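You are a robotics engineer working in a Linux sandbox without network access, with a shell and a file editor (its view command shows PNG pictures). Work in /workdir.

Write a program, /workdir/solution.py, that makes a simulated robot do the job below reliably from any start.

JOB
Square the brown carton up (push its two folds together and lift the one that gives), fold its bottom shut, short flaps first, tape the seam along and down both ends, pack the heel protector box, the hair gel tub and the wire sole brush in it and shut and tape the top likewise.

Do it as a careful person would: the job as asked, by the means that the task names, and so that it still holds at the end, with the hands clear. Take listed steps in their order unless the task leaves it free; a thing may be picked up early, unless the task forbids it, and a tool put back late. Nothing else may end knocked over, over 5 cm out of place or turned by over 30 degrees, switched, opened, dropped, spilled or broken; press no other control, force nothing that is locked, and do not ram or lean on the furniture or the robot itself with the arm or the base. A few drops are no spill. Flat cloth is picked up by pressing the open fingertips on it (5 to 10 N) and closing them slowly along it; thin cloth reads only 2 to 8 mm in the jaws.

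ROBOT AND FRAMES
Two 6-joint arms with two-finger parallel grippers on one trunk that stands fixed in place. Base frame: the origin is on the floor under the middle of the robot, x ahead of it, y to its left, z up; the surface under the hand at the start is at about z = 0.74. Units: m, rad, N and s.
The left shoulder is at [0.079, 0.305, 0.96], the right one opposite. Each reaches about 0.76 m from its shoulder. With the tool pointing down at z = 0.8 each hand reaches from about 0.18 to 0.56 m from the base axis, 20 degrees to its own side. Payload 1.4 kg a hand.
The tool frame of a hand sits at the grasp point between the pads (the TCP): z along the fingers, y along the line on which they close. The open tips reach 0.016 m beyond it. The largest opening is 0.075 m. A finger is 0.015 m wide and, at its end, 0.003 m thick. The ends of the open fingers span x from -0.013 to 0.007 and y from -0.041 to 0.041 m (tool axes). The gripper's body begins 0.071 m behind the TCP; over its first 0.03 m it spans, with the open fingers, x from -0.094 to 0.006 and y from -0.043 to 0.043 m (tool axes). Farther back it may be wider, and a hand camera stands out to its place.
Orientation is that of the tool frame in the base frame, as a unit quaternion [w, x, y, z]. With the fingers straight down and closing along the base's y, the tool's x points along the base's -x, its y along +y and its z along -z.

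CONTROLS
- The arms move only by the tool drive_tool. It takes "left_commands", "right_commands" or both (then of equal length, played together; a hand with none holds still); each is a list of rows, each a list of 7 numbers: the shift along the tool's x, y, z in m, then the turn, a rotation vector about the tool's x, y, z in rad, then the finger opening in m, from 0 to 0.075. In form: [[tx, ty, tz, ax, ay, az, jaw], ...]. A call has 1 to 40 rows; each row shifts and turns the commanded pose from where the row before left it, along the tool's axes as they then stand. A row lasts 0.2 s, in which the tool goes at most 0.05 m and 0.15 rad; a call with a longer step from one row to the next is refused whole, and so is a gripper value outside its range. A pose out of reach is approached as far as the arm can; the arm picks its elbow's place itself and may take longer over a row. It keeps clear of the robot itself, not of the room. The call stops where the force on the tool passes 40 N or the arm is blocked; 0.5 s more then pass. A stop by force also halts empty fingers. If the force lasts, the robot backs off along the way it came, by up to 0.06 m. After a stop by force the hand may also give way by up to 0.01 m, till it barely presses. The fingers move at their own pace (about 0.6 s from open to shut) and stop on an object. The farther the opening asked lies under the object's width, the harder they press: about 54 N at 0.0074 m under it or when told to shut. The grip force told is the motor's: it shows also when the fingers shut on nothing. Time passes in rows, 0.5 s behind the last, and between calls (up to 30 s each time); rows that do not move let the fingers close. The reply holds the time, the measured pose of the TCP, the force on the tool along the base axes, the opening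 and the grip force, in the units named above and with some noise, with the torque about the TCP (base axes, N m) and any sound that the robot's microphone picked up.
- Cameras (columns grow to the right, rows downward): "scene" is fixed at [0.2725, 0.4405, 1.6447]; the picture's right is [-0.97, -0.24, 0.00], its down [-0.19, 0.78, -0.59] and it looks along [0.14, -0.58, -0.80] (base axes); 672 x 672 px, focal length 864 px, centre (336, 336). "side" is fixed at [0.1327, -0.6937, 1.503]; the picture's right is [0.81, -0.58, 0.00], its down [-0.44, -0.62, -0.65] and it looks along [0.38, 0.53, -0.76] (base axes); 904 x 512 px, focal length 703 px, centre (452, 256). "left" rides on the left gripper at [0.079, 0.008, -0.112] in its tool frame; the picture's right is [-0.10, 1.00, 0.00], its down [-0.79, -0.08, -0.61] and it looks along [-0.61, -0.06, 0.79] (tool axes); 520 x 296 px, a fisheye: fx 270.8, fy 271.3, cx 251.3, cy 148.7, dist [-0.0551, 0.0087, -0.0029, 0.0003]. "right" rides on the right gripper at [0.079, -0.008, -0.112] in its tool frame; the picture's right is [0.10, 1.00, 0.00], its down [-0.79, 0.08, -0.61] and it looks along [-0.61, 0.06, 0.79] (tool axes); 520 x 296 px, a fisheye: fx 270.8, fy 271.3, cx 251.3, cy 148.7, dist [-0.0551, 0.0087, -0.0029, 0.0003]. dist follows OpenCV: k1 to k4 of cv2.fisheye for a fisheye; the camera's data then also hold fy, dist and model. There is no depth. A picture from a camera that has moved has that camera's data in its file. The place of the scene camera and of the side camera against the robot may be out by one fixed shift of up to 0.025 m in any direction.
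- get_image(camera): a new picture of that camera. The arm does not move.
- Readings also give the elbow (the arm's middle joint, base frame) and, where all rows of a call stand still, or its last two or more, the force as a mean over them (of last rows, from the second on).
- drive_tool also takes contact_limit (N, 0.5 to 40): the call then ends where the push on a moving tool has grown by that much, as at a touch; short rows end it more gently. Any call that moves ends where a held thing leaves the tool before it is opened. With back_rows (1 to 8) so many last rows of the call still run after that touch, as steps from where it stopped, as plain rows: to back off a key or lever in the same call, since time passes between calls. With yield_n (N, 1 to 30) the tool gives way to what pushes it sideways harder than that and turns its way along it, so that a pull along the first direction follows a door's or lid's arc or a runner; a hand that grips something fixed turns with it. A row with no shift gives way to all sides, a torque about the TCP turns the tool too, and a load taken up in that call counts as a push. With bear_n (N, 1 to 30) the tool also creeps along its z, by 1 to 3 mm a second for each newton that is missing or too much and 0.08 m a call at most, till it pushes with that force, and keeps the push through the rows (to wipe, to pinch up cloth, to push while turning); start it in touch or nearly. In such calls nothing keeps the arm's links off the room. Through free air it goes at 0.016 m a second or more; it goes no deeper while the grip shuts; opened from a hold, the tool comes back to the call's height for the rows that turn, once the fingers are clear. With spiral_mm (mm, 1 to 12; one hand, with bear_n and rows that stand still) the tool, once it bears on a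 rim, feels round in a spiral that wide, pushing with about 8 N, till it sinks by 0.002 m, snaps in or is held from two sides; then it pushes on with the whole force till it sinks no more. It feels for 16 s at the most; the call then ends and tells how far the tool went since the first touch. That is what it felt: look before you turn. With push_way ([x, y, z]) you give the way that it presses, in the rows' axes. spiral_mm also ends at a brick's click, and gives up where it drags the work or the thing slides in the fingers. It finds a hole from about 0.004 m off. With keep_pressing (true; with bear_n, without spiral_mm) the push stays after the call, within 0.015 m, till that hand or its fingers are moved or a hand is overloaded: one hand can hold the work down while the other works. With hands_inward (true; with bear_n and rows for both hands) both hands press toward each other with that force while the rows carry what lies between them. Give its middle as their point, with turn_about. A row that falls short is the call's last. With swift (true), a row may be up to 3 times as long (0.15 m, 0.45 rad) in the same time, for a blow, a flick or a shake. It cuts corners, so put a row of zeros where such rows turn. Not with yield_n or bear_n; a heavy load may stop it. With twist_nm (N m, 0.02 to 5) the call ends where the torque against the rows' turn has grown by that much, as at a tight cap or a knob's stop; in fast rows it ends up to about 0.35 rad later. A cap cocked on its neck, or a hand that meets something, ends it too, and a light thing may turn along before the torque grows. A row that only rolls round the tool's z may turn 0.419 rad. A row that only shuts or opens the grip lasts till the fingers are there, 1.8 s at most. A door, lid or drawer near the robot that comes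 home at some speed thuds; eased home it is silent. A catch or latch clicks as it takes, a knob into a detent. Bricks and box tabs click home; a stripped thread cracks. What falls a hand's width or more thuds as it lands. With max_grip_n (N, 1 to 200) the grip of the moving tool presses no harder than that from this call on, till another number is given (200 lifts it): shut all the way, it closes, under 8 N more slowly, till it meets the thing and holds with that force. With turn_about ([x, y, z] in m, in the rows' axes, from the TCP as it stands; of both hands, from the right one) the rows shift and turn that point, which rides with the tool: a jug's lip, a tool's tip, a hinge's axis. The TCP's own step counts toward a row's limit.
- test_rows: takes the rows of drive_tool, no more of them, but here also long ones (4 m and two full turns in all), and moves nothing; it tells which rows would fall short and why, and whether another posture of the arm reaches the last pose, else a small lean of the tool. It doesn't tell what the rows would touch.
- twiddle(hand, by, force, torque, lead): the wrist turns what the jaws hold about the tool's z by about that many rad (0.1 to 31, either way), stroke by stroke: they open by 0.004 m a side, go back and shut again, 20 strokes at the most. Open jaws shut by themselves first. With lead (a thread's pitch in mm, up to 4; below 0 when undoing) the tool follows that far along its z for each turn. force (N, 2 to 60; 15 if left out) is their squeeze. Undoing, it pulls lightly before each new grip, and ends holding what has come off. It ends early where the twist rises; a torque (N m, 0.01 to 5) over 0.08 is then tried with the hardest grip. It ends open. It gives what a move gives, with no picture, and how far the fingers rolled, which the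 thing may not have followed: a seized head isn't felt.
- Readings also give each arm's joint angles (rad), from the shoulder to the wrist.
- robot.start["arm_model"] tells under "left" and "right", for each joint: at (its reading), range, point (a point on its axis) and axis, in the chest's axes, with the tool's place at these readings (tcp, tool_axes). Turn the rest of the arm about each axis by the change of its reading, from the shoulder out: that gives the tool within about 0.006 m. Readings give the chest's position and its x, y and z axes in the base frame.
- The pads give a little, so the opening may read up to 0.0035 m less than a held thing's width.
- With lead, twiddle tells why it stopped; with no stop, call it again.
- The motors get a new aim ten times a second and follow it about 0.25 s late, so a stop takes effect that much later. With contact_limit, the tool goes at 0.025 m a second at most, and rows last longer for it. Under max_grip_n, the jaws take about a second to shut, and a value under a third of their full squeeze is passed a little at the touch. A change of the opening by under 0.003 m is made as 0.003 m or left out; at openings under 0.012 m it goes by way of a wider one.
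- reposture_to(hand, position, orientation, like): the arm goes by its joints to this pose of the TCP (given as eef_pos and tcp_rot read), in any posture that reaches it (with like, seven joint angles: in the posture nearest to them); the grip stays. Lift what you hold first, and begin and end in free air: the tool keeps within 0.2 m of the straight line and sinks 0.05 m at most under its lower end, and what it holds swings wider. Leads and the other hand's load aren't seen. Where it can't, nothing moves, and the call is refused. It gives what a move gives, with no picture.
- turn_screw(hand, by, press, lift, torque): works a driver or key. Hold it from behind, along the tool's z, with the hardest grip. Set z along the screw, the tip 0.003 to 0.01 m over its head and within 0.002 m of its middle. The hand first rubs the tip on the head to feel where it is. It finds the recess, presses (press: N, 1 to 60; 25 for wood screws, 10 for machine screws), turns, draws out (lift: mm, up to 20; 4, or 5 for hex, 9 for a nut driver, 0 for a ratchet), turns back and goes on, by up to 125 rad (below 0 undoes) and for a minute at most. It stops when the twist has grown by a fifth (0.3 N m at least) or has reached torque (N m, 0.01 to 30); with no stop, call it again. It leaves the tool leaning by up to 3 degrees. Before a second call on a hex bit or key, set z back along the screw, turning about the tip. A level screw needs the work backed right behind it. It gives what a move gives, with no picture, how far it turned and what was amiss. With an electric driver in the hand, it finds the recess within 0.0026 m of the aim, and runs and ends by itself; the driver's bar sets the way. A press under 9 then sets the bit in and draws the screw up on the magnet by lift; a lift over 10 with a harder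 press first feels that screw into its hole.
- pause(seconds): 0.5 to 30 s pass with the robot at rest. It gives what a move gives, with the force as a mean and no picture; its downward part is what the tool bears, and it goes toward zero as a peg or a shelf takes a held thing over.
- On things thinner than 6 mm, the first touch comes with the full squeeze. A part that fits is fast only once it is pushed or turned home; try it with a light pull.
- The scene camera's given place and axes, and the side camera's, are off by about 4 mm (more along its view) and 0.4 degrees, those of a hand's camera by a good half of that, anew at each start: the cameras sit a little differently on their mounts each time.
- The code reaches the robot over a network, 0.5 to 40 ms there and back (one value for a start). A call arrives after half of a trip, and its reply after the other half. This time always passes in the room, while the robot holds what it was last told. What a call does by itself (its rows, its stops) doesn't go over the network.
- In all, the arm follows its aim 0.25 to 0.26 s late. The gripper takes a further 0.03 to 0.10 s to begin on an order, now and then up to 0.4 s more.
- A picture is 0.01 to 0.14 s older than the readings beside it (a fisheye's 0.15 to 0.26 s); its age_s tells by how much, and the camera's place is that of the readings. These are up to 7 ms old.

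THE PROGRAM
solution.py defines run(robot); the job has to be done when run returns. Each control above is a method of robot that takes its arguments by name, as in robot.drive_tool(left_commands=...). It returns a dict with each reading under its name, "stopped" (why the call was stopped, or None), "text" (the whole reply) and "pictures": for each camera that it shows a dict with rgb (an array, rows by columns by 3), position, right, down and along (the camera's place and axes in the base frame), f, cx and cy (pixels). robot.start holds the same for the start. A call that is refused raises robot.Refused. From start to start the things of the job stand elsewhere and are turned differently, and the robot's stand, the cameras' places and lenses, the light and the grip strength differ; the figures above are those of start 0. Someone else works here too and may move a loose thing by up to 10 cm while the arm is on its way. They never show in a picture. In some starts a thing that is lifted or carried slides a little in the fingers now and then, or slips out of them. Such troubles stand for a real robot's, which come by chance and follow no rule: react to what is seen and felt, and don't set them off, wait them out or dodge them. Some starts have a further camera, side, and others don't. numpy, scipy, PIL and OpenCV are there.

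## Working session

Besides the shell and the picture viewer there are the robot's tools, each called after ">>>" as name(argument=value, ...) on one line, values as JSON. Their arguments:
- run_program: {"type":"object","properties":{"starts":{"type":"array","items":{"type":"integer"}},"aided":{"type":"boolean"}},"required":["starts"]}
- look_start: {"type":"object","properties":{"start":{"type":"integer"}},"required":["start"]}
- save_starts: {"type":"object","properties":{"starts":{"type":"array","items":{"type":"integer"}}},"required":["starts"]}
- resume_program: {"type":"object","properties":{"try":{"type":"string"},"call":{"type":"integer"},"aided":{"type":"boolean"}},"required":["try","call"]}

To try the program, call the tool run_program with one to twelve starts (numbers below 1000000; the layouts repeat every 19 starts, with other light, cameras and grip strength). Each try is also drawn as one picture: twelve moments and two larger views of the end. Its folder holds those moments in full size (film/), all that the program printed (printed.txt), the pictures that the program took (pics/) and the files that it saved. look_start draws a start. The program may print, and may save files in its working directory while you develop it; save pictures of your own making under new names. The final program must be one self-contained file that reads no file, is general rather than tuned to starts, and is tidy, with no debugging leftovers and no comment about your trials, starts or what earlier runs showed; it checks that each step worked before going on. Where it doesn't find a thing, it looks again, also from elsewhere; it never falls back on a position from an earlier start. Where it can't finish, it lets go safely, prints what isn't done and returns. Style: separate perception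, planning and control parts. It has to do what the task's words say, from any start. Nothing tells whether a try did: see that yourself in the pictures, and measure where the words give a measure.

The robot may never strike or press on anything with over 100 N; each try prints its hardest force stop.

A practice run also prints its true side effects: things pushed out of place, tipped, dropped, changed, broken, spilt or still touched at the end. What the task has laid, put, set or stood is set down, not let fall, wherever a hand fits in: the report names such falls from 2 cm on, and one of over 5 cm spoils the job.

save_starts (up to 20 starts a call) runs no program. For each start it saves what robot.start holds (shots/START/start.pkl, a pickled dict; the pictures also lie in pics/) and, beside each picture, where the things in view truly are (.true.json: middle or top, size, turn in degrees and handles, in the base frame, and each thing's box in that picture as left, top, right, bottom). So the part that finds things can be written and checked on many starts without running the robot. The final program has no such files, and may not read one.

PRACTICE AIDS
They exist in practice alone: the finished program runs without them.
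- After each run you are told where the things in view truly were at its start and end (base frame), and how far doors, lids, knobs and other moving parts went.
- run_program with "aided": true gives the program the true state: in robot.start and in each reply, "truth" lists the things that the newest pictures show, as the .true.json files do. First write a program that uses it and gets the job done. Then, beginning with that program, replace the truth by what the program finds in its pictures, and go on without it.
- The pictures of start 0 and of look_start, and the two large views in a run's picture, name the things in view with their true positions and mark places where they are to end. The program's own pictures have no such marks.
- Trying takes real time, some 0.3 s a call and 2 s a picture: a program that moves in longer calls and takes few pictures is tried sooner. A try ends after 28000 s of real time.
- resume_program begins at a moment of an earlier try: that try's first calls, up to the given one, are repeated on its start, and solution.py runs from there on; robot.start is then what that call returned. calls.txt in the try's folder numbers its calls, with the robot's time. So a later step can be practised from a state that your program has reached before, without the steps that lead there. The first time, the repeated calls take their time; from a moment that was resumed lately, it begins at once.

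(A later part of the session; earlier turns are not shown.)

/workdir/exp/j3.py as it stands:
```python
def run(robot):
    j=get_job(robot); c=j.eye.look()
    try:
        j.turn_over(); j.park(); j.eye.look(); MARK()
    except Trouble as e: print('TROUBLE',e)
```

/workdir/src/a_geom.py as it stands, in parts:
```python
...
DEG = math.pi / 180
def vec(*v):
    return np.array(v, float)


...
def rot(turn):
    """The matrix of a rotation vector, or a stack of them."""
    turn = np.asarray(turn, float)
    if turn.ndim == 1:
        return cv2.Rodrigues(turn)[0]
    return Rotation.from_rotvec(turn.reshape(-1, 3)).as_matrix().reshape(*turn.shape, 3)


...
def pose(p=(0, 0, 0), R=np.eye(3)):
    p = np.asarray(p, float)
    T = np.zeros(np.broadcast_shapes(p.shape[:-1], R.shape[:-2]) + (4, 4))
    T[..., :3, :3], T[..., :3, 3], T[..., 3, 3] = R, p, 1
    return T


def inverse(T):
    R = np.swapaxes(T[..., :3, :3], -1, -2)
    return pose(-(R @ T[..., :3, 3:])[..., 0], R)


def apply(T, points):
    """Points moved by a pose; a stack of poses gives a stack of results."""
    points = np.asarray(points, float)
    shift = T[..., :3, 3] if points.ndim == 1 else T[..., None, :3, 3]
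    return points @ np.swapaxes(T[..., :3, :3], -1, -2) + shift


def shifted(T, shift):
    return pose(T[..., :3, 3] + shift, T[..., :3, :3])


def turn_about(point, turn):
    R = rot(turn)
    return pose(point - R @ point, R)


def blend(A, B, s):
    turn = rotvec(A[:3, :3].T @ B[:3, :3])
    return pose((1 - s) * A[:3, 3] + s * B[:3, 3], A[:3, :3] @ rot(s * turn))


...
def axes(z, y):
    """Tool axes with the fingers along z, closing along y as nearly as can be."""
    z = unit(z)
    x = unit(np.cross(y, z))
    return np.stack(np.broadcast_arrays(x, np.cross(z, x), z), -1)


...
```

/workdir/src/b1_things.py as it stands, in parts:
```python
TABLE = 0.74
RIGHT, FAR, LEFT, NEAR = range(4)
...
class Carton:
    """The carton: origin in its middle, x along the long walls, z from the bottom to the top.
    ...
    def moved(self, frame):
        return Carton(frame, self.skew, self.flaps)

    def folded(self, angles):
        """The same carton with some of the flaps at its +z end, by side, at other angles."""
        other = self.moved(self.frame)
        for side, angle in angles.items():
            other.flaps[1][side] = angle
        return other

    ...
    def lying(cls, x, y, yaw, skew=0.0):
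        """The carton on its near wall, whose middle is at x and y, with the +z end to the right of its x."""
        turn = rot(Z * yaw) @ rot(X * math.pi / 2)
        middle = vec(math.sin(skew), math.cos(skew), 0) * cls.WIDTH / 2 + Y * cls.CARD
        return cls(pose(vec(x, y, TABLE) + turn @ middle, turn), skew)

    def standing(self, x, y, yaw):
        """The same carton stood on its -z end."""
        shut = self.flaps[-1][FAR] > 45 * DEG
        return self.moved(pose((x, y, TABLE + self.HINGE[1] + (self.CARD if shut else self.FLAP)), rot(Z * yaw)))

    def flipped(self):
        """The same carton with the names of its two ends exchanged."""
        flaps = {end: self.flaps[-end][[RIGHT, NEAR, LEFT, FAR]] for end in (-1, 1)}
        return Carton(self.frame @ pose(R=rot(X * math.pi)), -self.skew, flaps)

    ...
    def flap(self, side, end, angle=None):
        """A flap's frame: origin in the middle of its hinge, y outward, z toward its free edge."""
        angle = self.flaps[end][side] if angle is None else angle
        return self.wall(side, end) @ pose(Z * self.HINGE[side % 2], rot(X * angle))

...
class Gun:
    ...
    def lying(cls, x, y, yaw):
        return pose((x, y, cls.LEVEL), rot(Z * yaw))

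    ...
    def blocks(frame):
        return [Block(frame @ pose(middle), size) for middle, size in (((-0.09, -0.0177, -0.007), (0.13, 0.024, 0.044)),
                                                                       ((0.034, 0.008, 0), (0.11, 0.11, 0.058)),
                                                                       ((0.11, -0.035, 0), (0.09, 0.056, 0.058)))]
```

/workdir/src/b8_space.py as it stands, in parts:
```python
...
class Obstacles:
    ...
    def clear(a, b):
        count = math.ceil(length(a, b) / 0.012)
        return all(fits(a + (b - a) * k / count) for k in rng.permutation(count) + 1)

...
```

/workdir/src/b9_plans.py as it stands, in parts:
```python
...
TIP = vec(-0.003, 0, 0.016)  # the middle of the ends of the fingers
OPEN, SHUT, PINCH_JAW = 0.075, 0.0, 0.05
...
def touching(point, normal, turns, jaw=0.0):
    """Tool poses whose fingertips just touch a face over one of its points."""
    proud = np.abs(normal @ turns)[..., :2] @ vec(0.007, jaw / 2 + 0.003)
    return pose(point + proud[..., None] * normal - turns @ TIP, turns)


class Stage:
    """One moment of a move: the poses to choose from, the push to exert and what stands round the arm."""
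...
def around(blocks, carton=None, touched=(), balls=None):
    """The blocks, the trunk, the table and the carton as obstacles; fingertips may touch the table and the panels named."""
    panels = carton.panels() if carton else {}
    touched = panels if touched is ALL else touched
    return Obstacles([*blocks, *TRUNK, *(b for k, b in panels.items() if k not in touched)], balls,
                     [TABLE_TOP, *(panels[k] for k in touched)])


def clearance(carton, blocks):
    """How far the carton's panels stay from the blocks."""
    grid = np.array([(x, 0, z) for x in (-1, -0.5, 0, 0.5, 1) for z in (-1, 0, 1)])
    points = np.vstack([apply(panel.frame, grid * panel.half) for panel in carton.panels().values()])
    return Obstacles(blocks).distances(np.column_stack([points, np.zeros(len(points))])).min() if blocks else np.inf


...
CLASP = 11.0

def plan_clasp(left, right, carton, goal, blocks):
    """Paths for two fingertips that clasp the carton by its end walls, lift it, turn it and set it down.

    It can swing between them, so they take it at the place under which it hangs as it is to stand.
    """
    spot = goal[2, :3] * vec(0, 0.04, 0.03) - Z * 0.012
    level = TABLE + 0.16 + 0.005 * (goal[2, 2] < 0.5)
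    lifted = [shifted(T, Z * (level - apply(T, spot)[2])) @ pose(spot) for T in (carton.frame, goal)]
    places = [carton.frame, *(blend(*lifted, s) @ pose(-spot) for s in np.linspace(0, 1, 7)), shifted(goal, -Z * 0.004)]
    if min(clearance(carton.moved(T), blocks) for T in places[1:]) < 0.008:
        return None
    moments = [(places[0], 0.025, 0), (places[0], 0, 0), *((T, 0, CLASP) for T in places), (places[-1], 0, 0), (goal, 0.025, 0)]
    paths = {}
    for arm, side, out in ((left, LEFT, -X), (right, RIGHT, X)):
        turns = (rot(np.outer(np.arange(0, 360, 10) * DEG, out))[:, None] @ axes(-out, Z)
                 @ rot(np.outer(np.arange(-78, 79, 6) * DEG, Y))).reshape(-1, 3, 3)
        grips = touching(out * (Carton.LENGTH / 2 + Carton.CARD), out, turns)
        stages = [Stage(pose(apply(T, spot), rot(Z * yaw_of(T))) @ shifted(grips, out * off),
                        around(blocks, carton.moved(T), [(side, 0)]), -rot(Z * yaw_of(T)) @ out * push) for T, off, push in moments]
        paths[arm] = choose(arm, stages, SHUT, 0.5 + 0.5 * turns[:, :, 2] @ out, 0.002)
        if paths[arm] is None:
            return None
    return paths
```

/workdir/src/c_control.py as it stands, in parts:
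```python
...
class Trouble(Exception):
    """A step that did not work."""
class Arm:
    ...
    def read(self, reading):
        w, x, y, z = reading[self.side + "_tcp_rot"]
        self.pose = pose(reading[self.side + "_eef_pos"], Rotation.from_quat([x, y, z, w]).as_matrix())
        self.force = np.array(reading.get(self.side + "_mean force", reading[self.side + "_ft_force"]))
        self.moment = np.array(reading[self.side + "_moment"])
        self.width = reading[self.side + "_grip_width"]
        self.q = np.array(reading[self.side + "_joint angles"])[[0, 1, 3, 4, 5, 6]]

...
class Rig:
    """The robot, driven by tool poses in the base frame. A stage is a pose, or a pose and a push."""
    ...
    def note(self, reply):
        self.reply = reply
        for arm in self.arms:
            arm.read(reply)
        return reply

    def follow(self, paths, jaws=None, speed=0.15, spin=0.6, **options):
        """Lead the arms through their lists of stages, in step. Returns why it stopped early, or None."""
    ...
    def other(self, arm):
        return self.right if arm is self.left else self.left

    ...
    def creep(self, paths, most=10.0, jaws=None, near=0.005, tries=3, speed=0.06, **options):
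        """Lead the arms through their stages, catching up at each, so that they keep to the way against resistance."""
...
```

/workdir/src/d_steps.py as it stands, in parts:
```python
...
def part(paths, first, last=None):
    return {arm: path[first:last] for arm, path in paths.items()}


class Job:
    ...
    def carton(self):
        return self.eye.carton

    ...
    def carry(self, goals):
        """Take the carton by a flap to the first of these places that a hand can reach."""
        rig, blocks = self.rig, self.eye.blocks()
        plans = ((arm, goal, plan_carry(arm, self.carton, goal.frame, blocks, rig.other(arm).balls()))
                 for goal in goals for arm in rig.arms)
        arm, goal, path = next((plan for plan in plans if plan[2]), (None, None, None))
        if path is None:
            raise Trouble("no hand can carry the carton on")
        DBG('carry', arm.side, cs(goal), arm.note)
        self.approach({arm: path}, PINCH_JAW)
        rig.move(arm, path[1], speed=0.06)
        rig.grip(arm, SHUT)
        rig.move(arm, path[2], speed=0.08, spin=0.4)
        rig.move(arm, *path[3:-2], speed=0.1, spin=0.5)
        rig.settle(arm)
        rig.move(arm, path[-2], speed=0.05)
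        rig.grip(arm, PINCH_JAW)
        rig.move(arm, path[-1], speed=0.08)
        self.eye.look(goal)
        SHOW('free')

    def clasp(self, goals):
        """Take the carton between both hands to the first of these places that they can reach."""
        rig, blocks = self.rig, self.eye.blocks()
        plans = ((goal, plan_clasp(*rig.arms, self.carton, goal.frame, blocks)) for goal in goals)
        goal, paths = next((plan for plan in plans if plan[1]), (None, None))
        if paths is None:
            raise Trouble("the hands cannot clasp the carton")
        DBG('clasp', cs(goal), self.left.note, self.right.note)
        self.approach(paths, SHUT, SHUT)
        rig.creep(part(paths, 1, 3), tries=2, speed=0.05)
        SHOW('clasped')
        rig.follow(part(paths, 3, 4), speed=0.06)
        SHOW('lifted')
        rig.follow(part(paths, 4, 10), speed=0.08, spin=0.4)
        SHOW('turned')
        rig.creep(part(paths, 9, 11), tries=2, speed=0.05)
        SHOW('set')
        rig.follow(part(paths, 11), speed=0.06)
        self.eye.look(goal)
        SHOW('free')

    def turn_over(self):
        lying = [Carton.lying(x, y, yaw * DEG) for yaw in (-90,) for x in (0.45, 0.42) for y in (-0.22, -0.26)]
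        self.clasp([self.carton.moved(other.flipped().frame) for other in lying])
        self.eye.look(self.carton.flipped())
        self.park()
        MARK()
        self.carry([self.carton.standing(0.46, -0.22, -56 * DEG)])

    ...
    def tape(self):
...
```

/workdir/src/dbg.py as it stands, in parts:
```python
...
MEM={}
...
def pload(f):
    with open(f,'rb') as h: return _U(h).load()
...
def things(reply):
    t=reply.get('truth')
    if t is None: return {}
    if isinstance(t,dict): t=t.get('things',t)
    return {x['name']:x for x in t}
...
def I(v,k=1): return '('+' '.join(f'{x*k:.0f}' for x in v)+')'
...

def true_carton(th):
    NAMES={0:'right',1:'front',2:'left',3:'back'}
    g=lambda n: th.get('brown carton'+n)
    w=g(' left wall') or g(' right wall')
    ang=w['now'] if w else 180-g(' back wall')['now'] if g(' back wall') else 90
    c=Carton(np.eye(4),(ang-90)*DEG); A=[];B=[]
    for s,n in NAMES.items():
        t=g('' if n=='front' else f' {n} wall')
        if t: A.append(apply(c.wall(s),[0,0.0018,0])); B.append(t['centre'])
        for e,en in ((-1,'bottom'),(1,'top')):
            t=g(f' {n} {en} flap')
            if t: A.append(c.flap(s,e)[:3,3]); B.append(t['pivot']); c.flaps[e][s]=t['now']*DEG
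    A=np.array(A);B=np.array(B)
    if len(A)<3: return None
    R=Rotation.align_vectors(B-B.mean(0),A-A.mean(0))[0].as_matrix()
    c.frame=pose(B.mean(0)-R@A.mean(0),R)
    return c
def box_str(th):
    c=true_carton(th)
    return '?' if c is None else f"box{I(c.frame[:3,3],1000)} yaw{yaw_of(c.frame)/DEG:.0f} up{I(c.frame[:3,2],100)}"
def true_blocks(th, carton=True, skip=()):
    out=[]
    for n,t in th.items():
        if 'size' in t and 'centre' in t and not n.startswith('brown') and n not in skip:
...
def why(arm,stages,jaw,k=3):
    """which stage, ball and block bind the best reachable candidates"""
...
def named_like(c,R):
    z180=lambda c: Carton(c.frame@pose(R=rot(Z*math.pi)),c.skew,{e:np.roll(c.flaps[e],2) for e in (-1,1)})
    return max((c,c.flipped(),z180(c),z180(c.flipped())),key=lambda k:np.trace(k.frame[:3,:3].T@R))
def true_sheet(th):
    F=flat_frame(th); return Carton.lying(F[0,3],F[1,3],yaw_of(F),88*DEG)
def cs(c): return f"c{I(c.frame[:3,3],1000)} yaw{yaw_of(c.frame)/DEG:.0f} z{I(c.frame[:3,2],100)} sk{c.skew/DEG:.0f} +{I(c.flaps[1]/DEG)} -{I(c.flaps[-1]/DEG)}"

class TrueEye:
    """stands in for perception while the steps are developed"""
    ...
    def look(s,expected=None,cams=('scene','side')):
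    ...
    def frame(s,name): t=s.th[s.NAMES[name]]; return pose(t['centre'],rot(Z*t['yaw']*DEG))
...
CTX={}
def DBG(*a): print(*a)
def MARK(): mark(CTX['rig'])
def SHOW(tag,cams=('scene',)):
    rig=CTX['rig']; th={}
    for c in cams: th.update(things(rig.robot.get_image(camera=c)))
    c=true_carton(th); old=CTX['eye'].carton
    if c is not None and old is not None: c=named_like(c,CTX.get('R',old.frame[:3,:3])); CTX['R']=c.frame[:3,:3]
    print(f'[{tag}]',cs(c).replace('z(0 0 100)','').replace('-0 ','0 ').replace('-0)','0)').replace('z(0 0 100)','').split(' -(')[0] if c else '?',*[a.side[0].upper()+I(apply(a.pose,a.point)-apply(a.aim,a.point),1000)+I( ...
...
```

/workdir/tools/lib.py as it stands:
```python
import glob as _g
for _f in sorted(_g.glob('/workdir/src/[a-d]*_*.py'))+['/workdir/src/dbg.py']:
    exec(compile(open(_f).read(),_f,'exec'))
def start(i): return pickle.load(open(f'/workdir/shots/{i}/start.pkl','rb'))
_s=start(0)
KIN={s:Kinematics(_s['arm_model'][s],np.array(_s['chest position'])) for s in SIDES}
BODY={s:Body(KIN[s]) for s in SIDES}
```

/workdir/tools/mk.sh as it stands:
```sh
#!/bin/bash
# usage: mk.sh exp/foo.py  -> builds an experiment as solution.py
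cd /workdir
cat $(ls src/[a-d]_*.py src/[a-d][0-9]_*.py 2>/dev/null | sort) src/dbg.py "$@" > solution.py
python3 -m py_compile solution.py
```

```bash
cd /workdir && cat > tools/state.py <<'EOF'
exec(open('/workdir/tools/layouts.py').read().split("if __name__")[0])
import time
class Rb: start=start(0)
def state(t):
    """job as at the mark whose time is t (newest such)"""
    f=max((f for f in glob.glob('/workdir/states/*.pkl') if abs(float(os.path.basename(f).split('_')[0])-t)<0.051),key=os.path.getmtime)
    d=pload(f); rig=Rig(Rb); MEM.clear(); MEM.update(d['mem'])
    for a,v in zip(rig.arms,d['arms']): a.__dict__.update(v); a.pose=a.aim.copy(); a.width=a.jaw
    eye=TrueEye(rig); CTX.update(rig=rig,eye=eye); return Job(rig,eye)
_choose=choose
VERB=[0]
def choose(arm,stages,jaw,cost=0.0,least=0.0):
    p=_choose(arm,stages,jaw,cost,least)
    if p is None and VERB[0]: print(arm.side); why(arm,stages,jaw,1)
    return p
EOF
cat > tmp/t.py <<'EOF'
exec(open('/workdir/tools/state.py').read())
j=state(331.1); L,R=j.rig.arms; c=j.carton; print(cs(c)); VERB[0]=1; blocks=j.eye.blocks()
for g in [(0.45,-0.22,-90),(0.42,-0.22,-90),(0.45,-0.26,-90),(0.42,-0.26,-90)]:
    print(g); p=plan_clasp(L,R,c,Carton.lying(g[0],g[1],g[2]*DEG).flipped().frame,blocks)
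EOF
python3 tmp/t.py
```

```text
c(441 -178 854) yaw-33 z(0 0 100) sk0 +(90 0 92 90) -(0 0 0 0)
(0.45, -0.22, -90)
left
 z (42 -28 -87) x (-72 48 -50) rooms (16 1 1 1 7 3 9 9 12 11 11 11 36) ball,block 36 22 (1)
(0.42, -0.22, -90)
left
 z (41 -44 -80) x (-73 36 -58) rooms (1 7 7 7 12 9 9 14 14 13 13 13 37) ball,block 11 8 (1)
(0.45, -0.26, -90)
left
 z (58 -3 -81) x (-63 62 -47) rooms (11 1 1 1 6 9 11 12 14 11 11 11 34) ball,block 35 22 (1)
(0.42, -0.26, -90)
left
 z (58 -3 -81) x (-63 62 -47) rooms (11 1 1 1 6 9 11 12 14 11 11 11 34) ball,block 35 22 (1)
```

```bash
cd /workdir && python3 - <<'EOF'
p='src/dbg.py'; s=open(p).read()
s=s.replace("def true_carton(th):","def true_carton(th,nan=False):")
s=s.replace("""            if t: A.append(c.flap(s,e)[:3,3]); B.append(t['pivot']); c.flaps[e][s]=t['now']*DEG
""","""            if t: A.append(c.flap(s,e)[:3,3]); B.append(t['pivot']); c.flaps[e][s]=t['now']*DEG
            elif nan: c.flaps[e][s]=np.nan
""")
s=s.replace("""        c=true_carton(th)
        if c is not None:
            if old is None: old=true_sheet(th)
            s.carton=named_like(c,old.frame[:3,:3])
""","""        c=true_carton(th,True)
        if c is not None:
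            if old is None: old=true_sheet(th)
            s.carton=named_like(c,old.frame[:3,:3])
            for e in (-1,1): s.carton.flaps[e]=np.where(np.isnan(s.carton.flaps[e]),old.flaps[e],s.carton.flaps[e])
""")
open(p,'w').write(s)
EOF
cat > tmp/t.py <<'EOF'
exec(open('/workdir/tools/state.py').read())
j=state(331.1); L,R=j.rig.arms; c=j.carton.folded({FAR:90*DEG}); print(cs(c)); VERB[0]=1; blocks=j.eye.blocks()
for g in [(0.45,-0.22,-90),(0.42,-0.22,-90),(0.45,-0.26,-90),(0.42,-0.26,-90)]:
    print(g); p=plan_clasp(L,R,c,Carton.lying(g[0],g[1],g[2]*DEG).flipped().frame,blocks)
    if p: print(L.note,R.note,I(p[L][1][0][:3,2],100),I(p[R][1][0][:3,2],100))
EOF
python3 tmp/t.py; sed -i 's/j=get_job(robot); c=j.eye.look()/j=get_job(robot); c=j.eye.look(j.carton.folded({FAR:90*DEG}))/' exp/j3.py; tools/mk.sh exp/j3.py
```

```text
c(441 -178 854) yaw-33 z(0 0 100) sk0 +(90 90 92 90) -(0 0 0 0)
(0.45, -0.22, -90)
left
 z (42 -28 -87) x (-72 48 -50) rooms (16 1 1 1 7 3 9 9 12 11 11 11 36) ball,block 36 22 (1)
(0.42, -0.22, -90)
left
 z (41 -44 -80) x (-73 36 -58) rooms (1 7 7 7 12 9 9 14 14 13 13 13 37) ball,block 11 8 (1)
(0.45, -0.26, -90)
left
 z (58 -3 -81) x (-63 62 -47) rooms (11 1 1 1 6 9 11 12 14 11 11 11 34) ball,block 35 22 (1)
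(0.42, -0.26, -90)
left
 z (58 -3 -81) x (-63 62 -47) rooms (11 1 1 1 6 9 11 12 14 11 11 11 34) ball,block 35 22 (1)
```

```bash
cd /workdir && sed -i 's/paths\[arm\] = choose(arm, stages, SHUT, 0.5 + 0.5 \* turns\[:, :, 2\] @ out, 0.002)/paths[arm] = choose(arm, stages, SHUT, 0.5 + 0.5 * turns[:, :, 2] @ out)/' src/b9_plans.py; python3 tmp/t.py; tools/mk.sh exp/j3.py
```

```text
c(441 -178 854) yaw-33 z(0 0 100) sk0 +(90 90 92 90) -(0 0 0 0)
(0.45, -0.22, -90)
(0.56, 0.0005, 0.001) (0.34, 0.0033, 0.0045) (49 -32 -81) (29 82 -49)
(0.42, -0.22, -90)
(0.46, 0.0012, 0.0012) (0.28, 0.0031, 0.0045) (41 -44 -80) (24 74 -63)
(0.45, -0.26, -90)
(0.36, 0.001, 0.001) (0.41, 0.0033, 0.0045) (58 -3 -81) (29 82 -49)
(0.42, -0.26, -90)
(0.52, 0.0005, 0.001) (0.33, 0.0033, 0.0045) (49 -32 -81) (29 82 -49)
```

>>> resume_program(try="069_start0", call=318, aided=true)

```text
start 0: the program ran to its end; ended at 366 s after 29 calls; force stops 0; side effects: none; picture: runs/072_start0/film.png
truly, at the start (base frame, m): brown carton middle [0.43, -0.27, 0.742], turned -58.0 degrees; heel protector box middle [0.326, 0.103, 0.764], turned -165.0 degrees; brown carton inside top [0.394, -0.292, 0.808], turned -58.0 degrees; hair gel tub middle [0.406, 0.044, 0.766], turned -168.0 degrees; wire sole brush middle [0.383, -0.042, 0.761], turned -171.0 degrees; brown carton front bottom flap middle [0.361, -0.312, 0.742], turned to 0.0 degrees (shut 90.0, open 0.0); brown carton left bottom flap middle [0.346, -0.28, 0.748], turned to 0.0 degrees (shut 90.0, open 0.0); brown carton back bottom flap middle [0.429, -0.423, 0.75], turned to 0.0 degrees (shut 90.0, open 0.0); brown carton left wall middle [0.412, -0.24, 0.748], turned to 2.0 degrees (shut 90.0, open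 0.0); brown carton back wall middle [0.498, -0.381, 0.75], turned to 178.0 degrees (shut 90.0, open 0.0); brown carton left top flap middle [0.478, -0.199, 0.748], turned to 0.0 degrees (shut 90.0, open 0.0); brown carton front top flap middle [0.499, -0.227, 0.742], turned to 0.0 degrees (shut 90.0, open 0.0); brown carton back top flap middle [0.567, -0.338, 0.75], turned to 0.0 degrees (shut 90.0, open 0.0); red tape gun middle [0.46, -0.673, 0.769], turned 5.0 degrees; goods board middle [0.366, 0.038, 0.744], turned -168.0 degrees; carton leaflet middle [0.785, -0.317, 0.873], turned -107.0 degrees
truly, at the end (base frame, m): brown carton middle [0.422, -0.222, 0.854], turned -89.0 degrees; heel protector box middle [0.326, 0.103, 0.764], turned -165.0 degrees; brown carton inside top [0.488, -0.221, 0.896], turned -89.0 degrees; hair gel tub middle [0.406, 0.044, 0.766], turned -168.0 degrees; wire sole brush middle [0.379, -0.013, 0.761], turned -175.0 degrees; red tape gun middle [0.396, -0.612, 0.769], turned 30.0 degrees; brown carton right wall middle [0.49, -0.322, 0.854], turned to 89.9 degrees (shut 90.0, open 0.0); brown carton right bottom flap middle [0.49, -0.289, 0.898], turned to 89.8 degrees (shut 90.0, open 0.0); brown carton right top flap middle [0.49, -0.322, 0.777], turned to -0.0 degrees (shut 90.0, open 0.0); brown carton front bottom flap middle [0.455, -0.221, 0.902], turned to 90.2 degrees (shut 90.0, open 0.0); brown carton front top flap middle [0.421, -0.222, 0.773], turned to -0.3 degrees (shut 90.0, open 0.0); brown carton back bottom flap middle [0.522, -0.22, 0.902], turned to 90.2 degrees (shut 90.0, open 0.0)
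truly, parts that move: brown carton front bottom flap turns from 90 (shut) to 0 (open) degrees: 0 at the start, 0 to 90.3 on the way, 90.2 at the end; brown carton left bottom flap turns from 90 (shut) to 0 (open) degrees: 0 at the start, 0 to 91.5 on the way, 91.5 at the end; brown carton back bottom flap turns from 90 (shut) to 0 (open) degrees: 0 at the start, 0 to 90.4 on the way, 90.2 at the end; brown carton left wall turns from 90 (shut) to 0 (open) degrees: 2 at the start, 2 to 89.9 on the way, 89.9 at the end; brown carton back wall turns from 90 (shut) to 0 (open) degrees: 178 at the start, 90.1 to 178 on the way, 90.1 at the end; brown carton left top flap turns from 90 (shut) to 0 (open) degrees: 0 at the start, 0 to 1.2 on the way, 1.2 at the end; brown carton front top flap turns from 90 (shut) to 0 (open) degrees: 0 at the start, -2.2 to 0.3 on the way, -0.3 at the end; brown carton back top flap turns from 90 (shut) to 0 (open) degrees: 0 at the start, 0 to 2.5 on the way, 1.2 at the end
resume at [330.9      0.2603   0.4393   0.9988   0.2377  -0.5508   0.9975] nearest 0.0006480740698408238
clasp c(450 -220 809) yaw-90 z(100 0 -0) sk0 +(90 90 92 90) -(0 0 0 0) (0.56, 0.0005, 0.001) (0.34, 0.0033, 0.0045)
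[clasped] c(445 -181 858) yaw-33 z(4 -2 100) sk0 +(90 90 92 90) L(8 -7 9)(-13 10 2) R(2 -2 1)(10 -7 0)
[lifted] c(444 -182 897) yaw-33 z(6 -4 100) sk0 +(90 90 92 90) L(8 -5 -11)(-8 0 2) R(2 -2 -13)(15 -9 -6)
[turned] c(470 -215 878) yaw-90 z(29 -10 95) sk0 +(90 90 92 90) L(-1 -2 -10)(-3 13 1) R(-2 3 -12)(1 -13 -2)
[set] c(491 -223 859) yaw-89 z(0 -5 100) sk0 +(90 90 92 90) L(6 -7 11)(4 12 5) R(-3 -3 -6)(0 -13 -2)
[free] c(488 -221 854) yaw-89  sk0 +(90 90 92 90) L(-13 8 -34)(7 -7 -1) R(-4 2 -3)(-0 1 -1)
MARK  t 366.1 call 347
TROUBLE no hand can carry the carton on
```

```bash
cd /workdir && python3 - <<'EOF'
p='src/b9_plans.py'; s=open(p).read()
i=s.index("def plan_clasp")
s=s[:i]+'''def plan_clasp(left, right, carton, goal, blocks):
    """Paths for two fingertips that clasp the carton by its end walls, lift it, turn it and set it down.

    To be laid on its far side it is turned only part way in the air, and then rolled on over its edge.
    """
    tipped = goal[2, 2] < 0.5
    edge = vec(0, Carton.WIDTH / 2 + Carton.CARD, -Carton.HINGE[1] - Carton.FLAP)
    landing = [shifted(goal @ turn_about(edge, X * a * DEG * tipped), -Z * 0.004) for a in (30, 15, 0)]
    lifted = [shifted(T, Z * (TABLE + (0.16 if tipped else 0.145) - T[2, 3])) for T in (carton.frame, landing[0])]
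    places = [carton.frame, *(blend(*lifted, s) for s in np.linspace(0, 1, 7)), *landing]
    if min(clearance(carton.moved(T), blocks) for T in places[1:]) < 0.008:
        return None
    moments = [(places[0], 0.025, 0), (places[0], 0, 0), *((T, 0, CLASP) for T in places), (places[-1], 0, 0), (goal, 0.025, 0)]
    frames = [pose(T[:3, 3], moments[min(i, 10)][0][:3, :3]) for i, (T, _, _) in enumerate(moments)]
    paths = {}
    for arm, side, out in ((left, LEFT, -X), (right, RIGHT, X)):
        turns = (rot(np.outer(np.arange(0, 360, 10) * DEG, out))[:, None] @ axes(-out, Z)
                 @ rot(np.outer(np.arange(-78, 79, 6) * DEG, Y))).reshape(-1, 3, 3)
        grips = touching(out * (Carton.LENGTH / 2 + Carton.CARD), out, turns)
        stages = [Stage(frame @ shifted(grips, out * off), around(blocks, carton.moved(T), [(side, 0)]), -T[:3, :3] @ out * push)
                  for frame, (T, off, push) in zip(frames, moments)]
        paths[arm] = choose(arm, stages, SHUT, 0.5 + 0.5 * turns[:, :, 2] @ out)
        if paths[arm] is None:
            return None
    return paths
'''
open(p,'w').write(s)
p='src/d_steps.py'; s=open(p).read()
old=s[s.index("        rig.follow(part(paths, 3, 4), speed=0.06)"):s.index("        self.eye.look(goal)\n        SHOW('free')\n\n    def turn_over")]
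s=s.replace(old,'''        rig.creep(part(paths, 3, 4), tries=2, speed=0.08)
        SHOW('lifted')
        rig.follow(part(paths, 4, 10), speed=0.08, spin=0.4)
        SHOW('turned')
        rig.creep(part(paths, 10, 13), most=5, tries=2, speed=0.05)
        SHOW('set')
        for arm in rig.arms:
            arm.trim = np.zeros(6)
        rig.follow(part(paths, 13), speed=0.06)
''')
open(p,'w').write(s)
EOF
cat > tmp/t2.py <<'EOF'
exec(open('/workdir/tools/state.py').read())
j=state(331.1); L,R=j.rig.arms; base=j.carton.folded({FAR:90*DEG}); blocks=j.eye.blocks()
G=[(0.39,-0.22,-90),(0.42,-0.22,-100),(0.42,-0.22,-90),(0.42,-0.22,-80),(0.45,-0.22,-90),(0.45,-0.22,-80),(0.45,-0.26,-90)]
for sx,sy,syaw in [(0.441,-0.178,-33),(0.44,-0.21,-45),(0.44,-0.21,-56),(0.44,-0.21,-65),(0.46,-0.24,-50),(0.42,-0.2,-60),(0.47,-0.23,-42)]:
    c=base.standing(sx,sy,syaw*DEG); t=time.time(); out=[]
    for g in G+[None]:
        L.note=R.note=None
        p=plan_clasp(L,R,c,Carton.lying(g[0],g[1],g[2]*DEG).flipped().frame if g else base.standing(0.44,-0.23,-70*DEG).frame,blocks)
        out.append(f"{L.note[0]}/{R.note[0]}" if p else '-' if L.note else 'L')
    print(sx,sy,syaw,out,round(time.time()-t,1))
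EOF
python3 tmp/t2.py
```

```text
0.441 -0.178 -33 ['0.3/0.34', '0.4/0.42', '-', '0.52/0.25', '0.48/0.31', '-', '0.48/0.25', '0.44/0.42'] 0.7
0.44 -0.21 -45 ['0.64/0.3', '0.53/0.41', '0.61/0.29', '0.4/0.27', '0.43/0.27', '0.73/0.25', '0.54/0.27', '0.51/0.31'] 0.7
0.44 -0.21 -56 ['0.64/0.3', '0.39/0.37', '0.61/0.29', '0.4/0.25', '0.43/0.27', '0.73/0.25', '0.54/0.23', '0.45/0.35'] 0.7
0.44 -0.21 -65 ['0.64/0.3', '0.39/0.34', '0.61/0.3', '0.4/0.3', '0.43/0.3', '0.73/0.3', '0.54/0.3', '0.57/0.33'] 0.8
0.46 -0.24 -50 ['0.64/0.3', '0.53/0.4', '0.61/0.29', '0.4/0.26', '0.43/0.26', '0.73/0.25', '0.54/0.26', '0.58/0.31'] 0.7
0.42 -0.2 -60 ['0.64/0.3', '0.39/0.36', '0.61/0.29', '0.4/0.27', '0.43/0.24', '0.73/0.27', '0.54/0.27', '0.46/0.33'] 0.8
0.47 -0.23 -42 ['0.64/0.34', '0.53/0.42', '0.61/0.33', '0.4/0.26', '0.43/0.31', '0.73/0.26', '0.54/0.26', '0.6/0.42'] 0.7
```

```bash
cd /workdir && tools/mk.sh exp/j3.py
```

```text
(no output)
```

>>> resume_program(try="069_start0", call=318, aided=true)

```text
start 0: the program ran to its end; ended at 368 s after 30 calls; force stops 0; side effects: none; picture: runs/073_start0/film.png
truly, at the start (base frame, m): brown carton middle [0.43, -0.27, 0.742], turned -58.0 degrees; heel protector box middle [0.326, 0.103, 0.764], turned -165.0 degrees; brown carton inside top [0.394, -0.292, 0.808], turned -58.0 degrees; hair gel tub middle [0.406, 0.044, 0.766], turned -168.0 degrees; wire sole brush middle [0.383, -0.042, 0.761], turned -171.0 degrees; brown carton front bottom flap middle [0.361, -0.312, 0.742], turned to 0.0 degrees (shut 90.0, open 0.0); brown carton left bottom flap middle [0.346, -0.28, 0.748], turned to 0.0 degrees (shut 90.0, open 0.0); brown carton back bottom flap middle [0.429, -0.423, 0.75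], turned to 0.0 degrees (shut 90.0, open 0.0); brown carton left wall middle [0.412, -0.24, 0.748], turned to 2.0 degrees (shut 90.0, open 0.0); brown carton back wall middle [0.498, -0.381, 0.75], turned to 178.0 degrees (shut 90.0, open 0.0); brown carton left top flap middle [0.478, -0.199, 0.748], turned to 0.0 degrees (shut 90.0, open 0.0); brown carton front top flap middle [0.499, -0.227, 0.742], turned to 0.0 degrees (shut 90.0, open 0.0); brown carton back top flap middle [0.567, -0.338, 0.75], turned to 0.0 degrees (shut 90.0, open 0.0); red tape gun middle [0.46, -0.673, 0.769], turned 5.0 degrees; goods board middle [0.366, 0.038, 0.744], turned -168.0 degrees; carton leaflet middle [0.785, -0.317, 0.873], turned -107.0 degrees
truly, at the end (base frame, m): brown carton middle [0.33, -0.2, 0.875], turned -57.0 degrees; heel protector box middle [0.326, 0.104, 0.764], turned -165.0 degrees; brown carton inside top [0.365, -0.176, 0.809], turned -57.0 degrees; hair gel tub middle [0.405, 0.044, 0.766], turned -168.0 degrees; wire sole brush middle [0.379, -0.012, 0.761], turned -175.0 degrees; red tape gun middle [0.396, -0.612, 0.769], turned 30.0 degrees; brown carton right top flap middle [0.322, -0.328, 0.809], turned to -0.7 degrees (shut 90.0, open 0.0); brown carton front top flap middle [0.262, -0.244, 0.875], turned to 0.6 degrees (shut 90.0, open 0.0); brown carton right wall middle [0.386, -0.285, 0.808], turned to 89.9 degrees (shut 90.0, open 0.0); brown carton back top flap middle [0.262, -0.244, 0.745], turned to 5.7 degrees (shut 90.0, open 0.0); brown carton right bottom flap middle [0.405, -0.233, 0.809], turned to 89.9 degrees (shut 90.0, open 0.0); brown carton front bottom flap middle [0.37, -0.173, 0.842], turned to 90.2 degrees (shut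 90.0, open 0.0); brown carton left top flap middle [0.21, -0.158, 0.808], turned to 1.4 degrees (shut 90.0, open 0.0); brown carton back wall middle [0.33, -0.2, 0.742], turned to 90.1 degrees (shut 90.0, open 0.0); brown carton back bottom flap middle [0.37, -0.173, 0.775], turned to 90.3 degrees (shut 90.0, open 0.0)
truly, parts that move: brown carton front bottom flap turns from 90 (shut) to 0 (open) degrees: 0 at the start, 0 to 90.3 on the way, 90.2 at the end; brown carton left bottom flap turns from 90 (shut) to 0 (open) degrees: 0 at the start, 0 to 91.5 on the way, 90.5 at the end; brown carton back bottom flap turns from 90 (shut) to 0 (open) degrees: 0 at the start, 0 to 90.4 on the way, 90.3 at the end; brown carton left wall turns from 90 (shut) to 0 (open) degrees: 2 at the start, 2 to 89.9 on the way, 89.9 at the end; brown carton back wall turns from 90 (shut) to 0 (open) degrees: 178 at the start, 90.1 to 178 on the way, 90.1 at the end; brown carton left top flap turns from 90 (shut) to 0 (open) degrees: 0 at the start, 0 to 1.5 on the way, 1.4 at the end; brown carton front top flap turns from 90 (shut) to 0 (open) degrees: 0 at the start, 0 to 0.8 on the way, 0.6 at the end; brown carton back top flap turns from 90 (shut) to 0 (open) degrees: 0 at the start, 0 to 18.9 on the way, 5.7 at the end
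resume at [330.9      0.2603   0.4393   0.9988   0.2377  -0.5508   0.9975] nearest 0.0006480740698408238
clasp c(450 -220 809) yaw-90 z(100 0 -0) sk0 +(90 90 92 90) -(0 0 0 0) (0.49, 0.0015, 0.0015) (0.31, 0.0149, 0.015)
[clasped] c(437 -178 854) yaw-34 z(0 1 100) sk0 +(90 90 92 90) L(3 -2 1)(-10 13 2) R(-4 4 1)(6 -4 -0)
[lifted] c(438 -174 892) yaw-32 z(6 2 100) sk0 +(90 90 92 90) L(2 -1 -2)(-9 6 -1) R(-5 4 -0)(10 -5 -3)
[turned] c(315 -203 854) yaw-70  sk0 +(90 90 91 90) L(-9 -35 37)(-3 3 0) R(-16 48 13)(-5 0 -2)
[set] c(330 -200 808) yaw-57 z(-83 -55 0) sk0 +(-1 1 0 6) L(-5 -19 3)(-0 1 0) R(3 46 9)(-2 1 -0)
[free] c(330 -200 808) yaw-57 z(84 55 0) sk0 +(90 90 0 90) L(-1 -2 -5)(3 -2 -2) R(-3 2 1)(-2 1 -0)
MARK  t 368.4 call 348
TROUBLE no hand can carry the carton on
```

```bash
cd /workdir && python3 - <<'EOF'
p='src/d_steps.py'; s=open(p).read()
s=s.replace('''        rig.follow(part(paths, 4, 10), speed=0.08, spin=0.4)
        SHOW('turned')
''','''        for i in range(4, 10):
            rig.follow(part(paths, i, i + 1), speed=0.08, spin=0.4)
            SHOW('turn'); c=named_like(true_carton(things(rig.robot.get_image(camera='scene'))),CTX['R']); DBG('   ',*[I(apply(inverse(c.frame),apply(a.pose,TIP)),1000)+I(a.pose[:3,2]@c.frame[:3,:3],100) for a in rig.arms])
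            if np.linalg.norm(apply(self.left.pose,TIP)-apply(self.right.pose,TIP))<0.19: raise Trouble('lost')
''')
open(p,'w').write(s)
EOF
tools/mk.sh exp/j3.py
```

```text
(no output)
```

>>> resume_program(try="069_start0", call=318, aided=true)

```text
start 0: the program ran to its end; ended at 346 s after 14 calls; force stops 0; side effects: carton right is still touched; carton back bottom is still touched; carton right bottom is still touched; picture: runs/074_start0/film.png
truly, at the start (base frame, m): brown carton middle [0.43, -0.27, 0.742], turned -58.0 degrees; heel protector box middle [0.326, 0.103, 0.764], turned -165.0 degrees; brown carton inside top [0.394, -0.292, 0.808], turned -58.0 degrees; hair gel tub middle [0.406, 0.044, 0.766], turned -168.0 degrees; wire sole brush middle [0.383, -0.042, 0.761], turned -171.0 degrees; brown carton front bottom flap middle [0.361, -0.312, 0.742], turned to 0.0 degrees (shut 90.0, open 0.0); brown carton left bottom flap middle [0.346, -0.28, 0.748], turned to 0.0 degrees (shut 90.0, open 0.0); brown carton back bottom flap middle [0.429, -0.423, 0.75], turned to 0.0 degrees (shut 90.0, open 0.0); brown carton left wall middle [0.412, -0.24, 0.748], turned to 2.0 degrees (shut 90.0, open 0.0); brown carton back wall middle [0.498, -0.381, 0.75], turned to 178.0 degrees (shut 90.0, open 0.0); brown carton left top flap middle [0.478, -0.199, 0.748], turned to 0.0 degrees (shut 90.0, open 0.0); brown carton front top flap middle [0.499, -0.227, 0.742], turned to 0.0 degrees (shut 90.0, open 0.0); brown carton back top flap middle [0.567, -0.338, 0.75], turned to 0.0 degrees (shut 90.0, open 0.0); red tape gun middle [0.46, -0.673, 0.769], turned 5.0 degrees; goods board middle [0.366, 0.038, 0.744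], turned -168.0 degrees; carton leaflet middle [0.785, -0.317, 0.873], turned -107.0 degrees
truly, at the end (base frame, m): brown carton middle [0.318, -0.235, 0.856], turned -49.0 degrees; heel protector box middle [0.326, 0.104, 0.764], turned -165.0 degrees; brown carton inside top [0.368, -0.191, 0.898], turned -49.0 degrees; hair gel tub middle [0.405, 0.045, 0.766], turned -168.0 degrees; wire sole brush middle [0.379, -0.012, 0.761], turned -175.0 degrees; brown carton left bottom flap middle [0.323, -0.139, 0.898], turned to 91.1 degrees (shut 90.0, open 0.0); brown carton back bottom flap middle [0.393, -0.169, 0.904], turned to 90.3 degrees (shut 90.0, open 0.0); brown carton right bottom flap middle [0.413, -0.243, 0.901], turned to 90.0 degrees (shut 90.0, open 0.0); brown carton right wall middle [0.435, -0.269, 0.857], turned to 89.9 degrees (shut 90.0, open 0.0); brown carton front bottom flap middle [0.342, -0.213, 0.904], turned to 90.2 degrees (shut 90.0, open 0.0); brown carton left wall middle [0.302, -0.114, 0.854], turned to 89.9 degrees (shut 90.0, open 0.0); brown carton back wall middle [0.419, -0.148, 0.856], turned to 90.1 degrees (shut 90.0, open 0.0); brown carton left top flap middle [0.304, -0.117, 0.777], turned to 3.2 degrees (shut 90.0, open 0.0); brown carton back top flap middle [0.419, -0.149, 0.774], turned to 0.7 degrees (shut 90.0, open 0.0); goods board middle [0.366, 0.039, 0.744], turned -168.0 degrees; carton leaflet middle [0.785, -0.317, 0.873], turned -107.0 degrees
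truly, parts that move: brown carton front bottom flap turns from 90 (shut) to 0 (open) degrees: 0 at the start, 0 to 90.3 on the way, 90.2 at the end; brown carton left bottom flap turns from 90 (shut) to 0 (open) degrees: 0 at the start, 0 to 91.5 on the way, 91.1 at the end; brown carton back bottom flap turns from 90 (shut) to 0 (open) degrees: 0 at the start, 0 to 90.4 on the way, 90.3 at the end; brown carton left wall turns from 90 (shut) to 0 (open) degrees: 2 at the start, 2 to 89.9 on the way, 89.9 at the end; brown carton back wall turns from 90 (shut) to 0 (open) degrees: 178 at the start, 90.1 to 178 on the way, 90.1 at the end; brown carton left top flap turns from 90 (shut) to 0 (open) degrees: 0 at the start, 0 to 3.2 on the way, 3.2 at the end; brown carton front top flap turns from 90 (shut) to 0 (open) degrees: 0 at the start, 0 to 0.7 on the way, 0.7 at the end; brown carton back top flap turns from 90 (shut) to 0 (open) degrees: 0 at the start, 0 to 1.4 on the way, 0.7 at the end
resume at [330.9      0.2603   0.4393   0.9988   0.2377  -0.5508   0.9975] nearest 0.0006480740698408238
clasp c(450 -220 809) yaw-90 z(100 0 -0) sk0 +(90 90 92 90) -(0 0 0 0) (0.49, 0.0015, 0.0015) (0.31, 0.0149, 0.015)
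[clasped] c(437 -177 855) yaw-34 z(0 1 100) sk0 +(90 90 92 90) L(3 -2 1)(-9 9 0) R(-4 4 1)(14 -8 -1)
[lifted] c(433 -184 854) yaw-32  sk0 +(90 90 91 90) L(3 -1 -4)(-7 6 -3) R(-4 4 -1)(7 -5 -1)
[turn] c(368 -192 856) yaw-49 z(-1 1 100) sk0 +(90 90 91 90) L(13 -28 30)(0 -2 -4) R(-32 32 12)(2 -2 0)
    (-36 34 83)(85 38 -36) (104 64 46)(-48 69 -54)
TROUBLE lost
```

```bash
cd /workdir && python3 - <<'EOF'
p='src/b9_plans.py'; s=open(p).read()
s=s.replace("for a in (30, 15, 0)]","for a in (22, 11, 0)]")
s=s.replace("frames = [pose(T[:3, 3], moments","frames = [pose(apply(T, (0, -0.042, -0.012)), moments")
s=s.replace("""    To be laid on its far side it is turned""","""    They keep off the tape. To be laid on its far side it is turned""")
open(p,'w').write(s)
EOF
python3 tmp/t2.py | head -4; tools/mk.sh exp/j3.py
```

```text
0.441 -0.178 -33 ['-', '-', '-', '-', '-', '-', '-', '0.84/0.36'] 0.6
0.44 -0.21 -45 ['0.32/0.15', '0.24/0.28', '0.3/0.15', '0.43/0.13', '0.36/0.15', '0.4/0.13', '0.33/0.13', '0.52/0.38'] 0.8
0.44 -0.21 -56 ['0.32/0.12', '0.34/0.27', '0.3/0.12', '0.35/0.11', '0.36/0.11', '0.3/0.09', '0.33/0.13', '0.5/0.3'] 0.8
0.44 -0.21 -65 ['0.33/0.08', '0.3/0.25', '0.3/0.08', '0.35/0.07', '0.36/0.07', '0.3/0.07', '0.33/0.07', '0.36/0.4'] 0.8
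```

>>> resume_program(try="069_start0", call=318, aided=true)

```text
start 0: the program ran to its end; ended at 331 s after 2 calls; force stops 0; side effects: none; picture: runs/075_start0/film.png
truly, at the start (base frame, m): brown carton middle [0.43, -0.27, 0.742], turned -58.0 degrees; heel protector box middle [0.326, 0.103, 0.764], turned -165.0 degrees; brown carton inside top [0.394, -0.292, 0.808], turned -58.0 degrees; hair gel tub middle [0.406, 0.044, 0.766], turned -168.0 degrees; wire sole brush middle [0.383, -0.042, 0.761], turned -171.0 degrees; brown carton front bottom flap middle [0.361, -0.312, 0.742], turned to 0.0 degrees (shut 90.0, open 0.0); brown carton left bottom flap middle [0.346, -0.28, 0.748], turned to 0.0 degrees (shut 90.0, open 0.0); brown carton back bottom flap middle [0.429, -0.423, 0.75], turned to 0.0 degrees (shut 90.0, open 0.0); brown carton left wall middle [0.412, -0.24, 0.748], turned to 2.0 degrees (shut 90.0, open 0.0); brown carton back wall middle [0.498, -0.381, 0.75], turned to 178.0 degrees (shut 90.0, open 0.0); brown carton left top flap middle [0.478, -0.199, 0.748], turned to 0.0 degrees (shut 90.0, open 0.0); brown carton front top flap middle [0.499, -0.227, 0.742], turned to 0.0 degrees (shut 90.0, open 0.0); brown carton back top flap middle [0.567, -0.338, 0.75], turned to 0.0 degrees (shut 90.0, open 0.0); red tape gun middle [0.46, -0.673, 0.769], turned 5.0 degrees; goods board middle [0.366, 0.038, 0.744], turned -168.0 degrees; carton leaflet middle [0.785, -0.317, 0.873], turned -107.0 degrees
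truly, at the end (base frame, m): brown carton middle [0.405, -0.233, 0.854], turned -34.0 degrees; heel protector box middle [0.326, 0.103, 0.764], turned -165.0 degrees; brown carton inside top [0.442, -0.177, 0.896], turned -34.0 degrees; hair gel tub middle [0.406, 0.044, 0.766], turned -168.0 degrees; wire sole brush middle [0.379, -0.013, 0.761], turned -175.0 degrees; red tape gun middle [0.396, -0.612, 0.769], turned 30.0 degrees; brown carton front bottom flap middle [0.423, -0.205, 0.902], turned to 90.3 degrees (shut 90.0, open 0.0); brown carton front top flap middle [0.405, -0.233, 0.773], turned to 0.3 degrees (shut 90.0, open 0.0); brown carton right bottom flap middle [0.499, -0.215, 0.898], turned to 90.0 degrees (shut 90.0, open 0.0); brown carton left bottom flap middle [0.385, -0.139, 0.897], turned to 91.5 degrees (shut 90.0, open 0.0); brown carton right wall middle [0.527, -0.233, 0.854], turned to 89.9 degrees (shut 90.0, open 0.0)
truly, parts that move: brown carton front bottom flap turns from 90 (shut) to 0 (open) degrees: 0 at the start, 0 to 90.3 on the way, 90.3 at the end; brown carton left bottom flap turns from 90 (shut) to 0 (open) degrees: 0 at the start, 0 to 91.5 on the way, 91.5 at the end; brown carton back bottom flap turns from 90 (shut) to 0 (open) degrees: 0 at the start, 0 to 0 on the way, 0 at the end; brown carton left wall turns from 90 (shut) to 0 (open) degrees: 2 at the start, 2 to 2 on the way, 2 at the end; brown carton back wall turns from 90 (shut) to 0 (open) degrees: 178 at the start, 178 to 178 on the way, 178 at the end; brown carton left top flap turns from 90 (shut) to 0 (open) degrees: 0 at the start, 0 to 0 on the way, 0 at the end; brown carton front top flap turns from 90 (shut) to 0 (open) degrees: 0 at the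 start, 0 to 0.3 on the way, 0.3 at the end; brown carton back top flap turns from 90 (shut) to 0 (open) degrees: 0 at the start, 0 to 0 on the way, 0 at the end
resume at [330.9      0.2603   0.4393   0.9988   0.2377  -0.5508   0.9975] nearest 0.0006480740698408238
TROUBLE the hands cannot clasp the carton
```

```bash
cd /workdir && python3 - <<'EOF'
p='src/d_steps.py'; s=open(p).read()
old=s[s.index("        plans = ((goal, plan_clasp("):s.index("        DBG('clasp'")]
s=s.replace(old,'''        plans = ((goal, plan_clasp(*rig.arms, self.carton, goal.frame, blocks)) for goal in goals)
        goal, paths = next((plan for plan in plans if plan[1]), (None, None))
        if paths is None:
            raise Trouble("the hands cannot clasp the carton")
''')
old=s[s.index("        lying = [Carton.lying(x, y, yaw * DEG)"):s.index("        self.eye.look(self.carton.flipped())")]
s=s.replace(old,'''        lying = [Carton.lying(x, y, yaw * DEG) for yaw in (-100, -90) for x in (0.42, 0.45) for y in (-0.22, -0.26)]
        for _ in range(3):
            self.clasp([self.carton.moved(other.flipped().frame) for other in lying] + [self.carton.standing(0.44, -0.23, -70 * DEG)])
            if self.carton.frame[2, 2] < 0.5:
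                break
            MARK()
''')
s=s.replace("SHOW('turn'); c=named_like(true_carton(things(rig.robot.get_image(camera='scene'))),CTX['R']); DBG('   ',*[I(apply(inverse(c.frame),apply(a.pose,TIP)),1000)+I(a.pose[:3,2]@c.frame[:3,:3],100) for a in rig.arms])","c=named_like(true_carton(things(rig.robot.get_image(camera='scene'))),CTX['R']); CTX['R']=c.frame[:3,:3]; DBG(round(math.acos(c.frame[2,2])/DEG),*[I(apply(inverse(c.frame),apply(a.pose,TIP)),1000) for a in rig.arms])")
open(p,'w').write(s)
EOF
tools/mk.sh exp/j3.py
```

```text
(no output)
```

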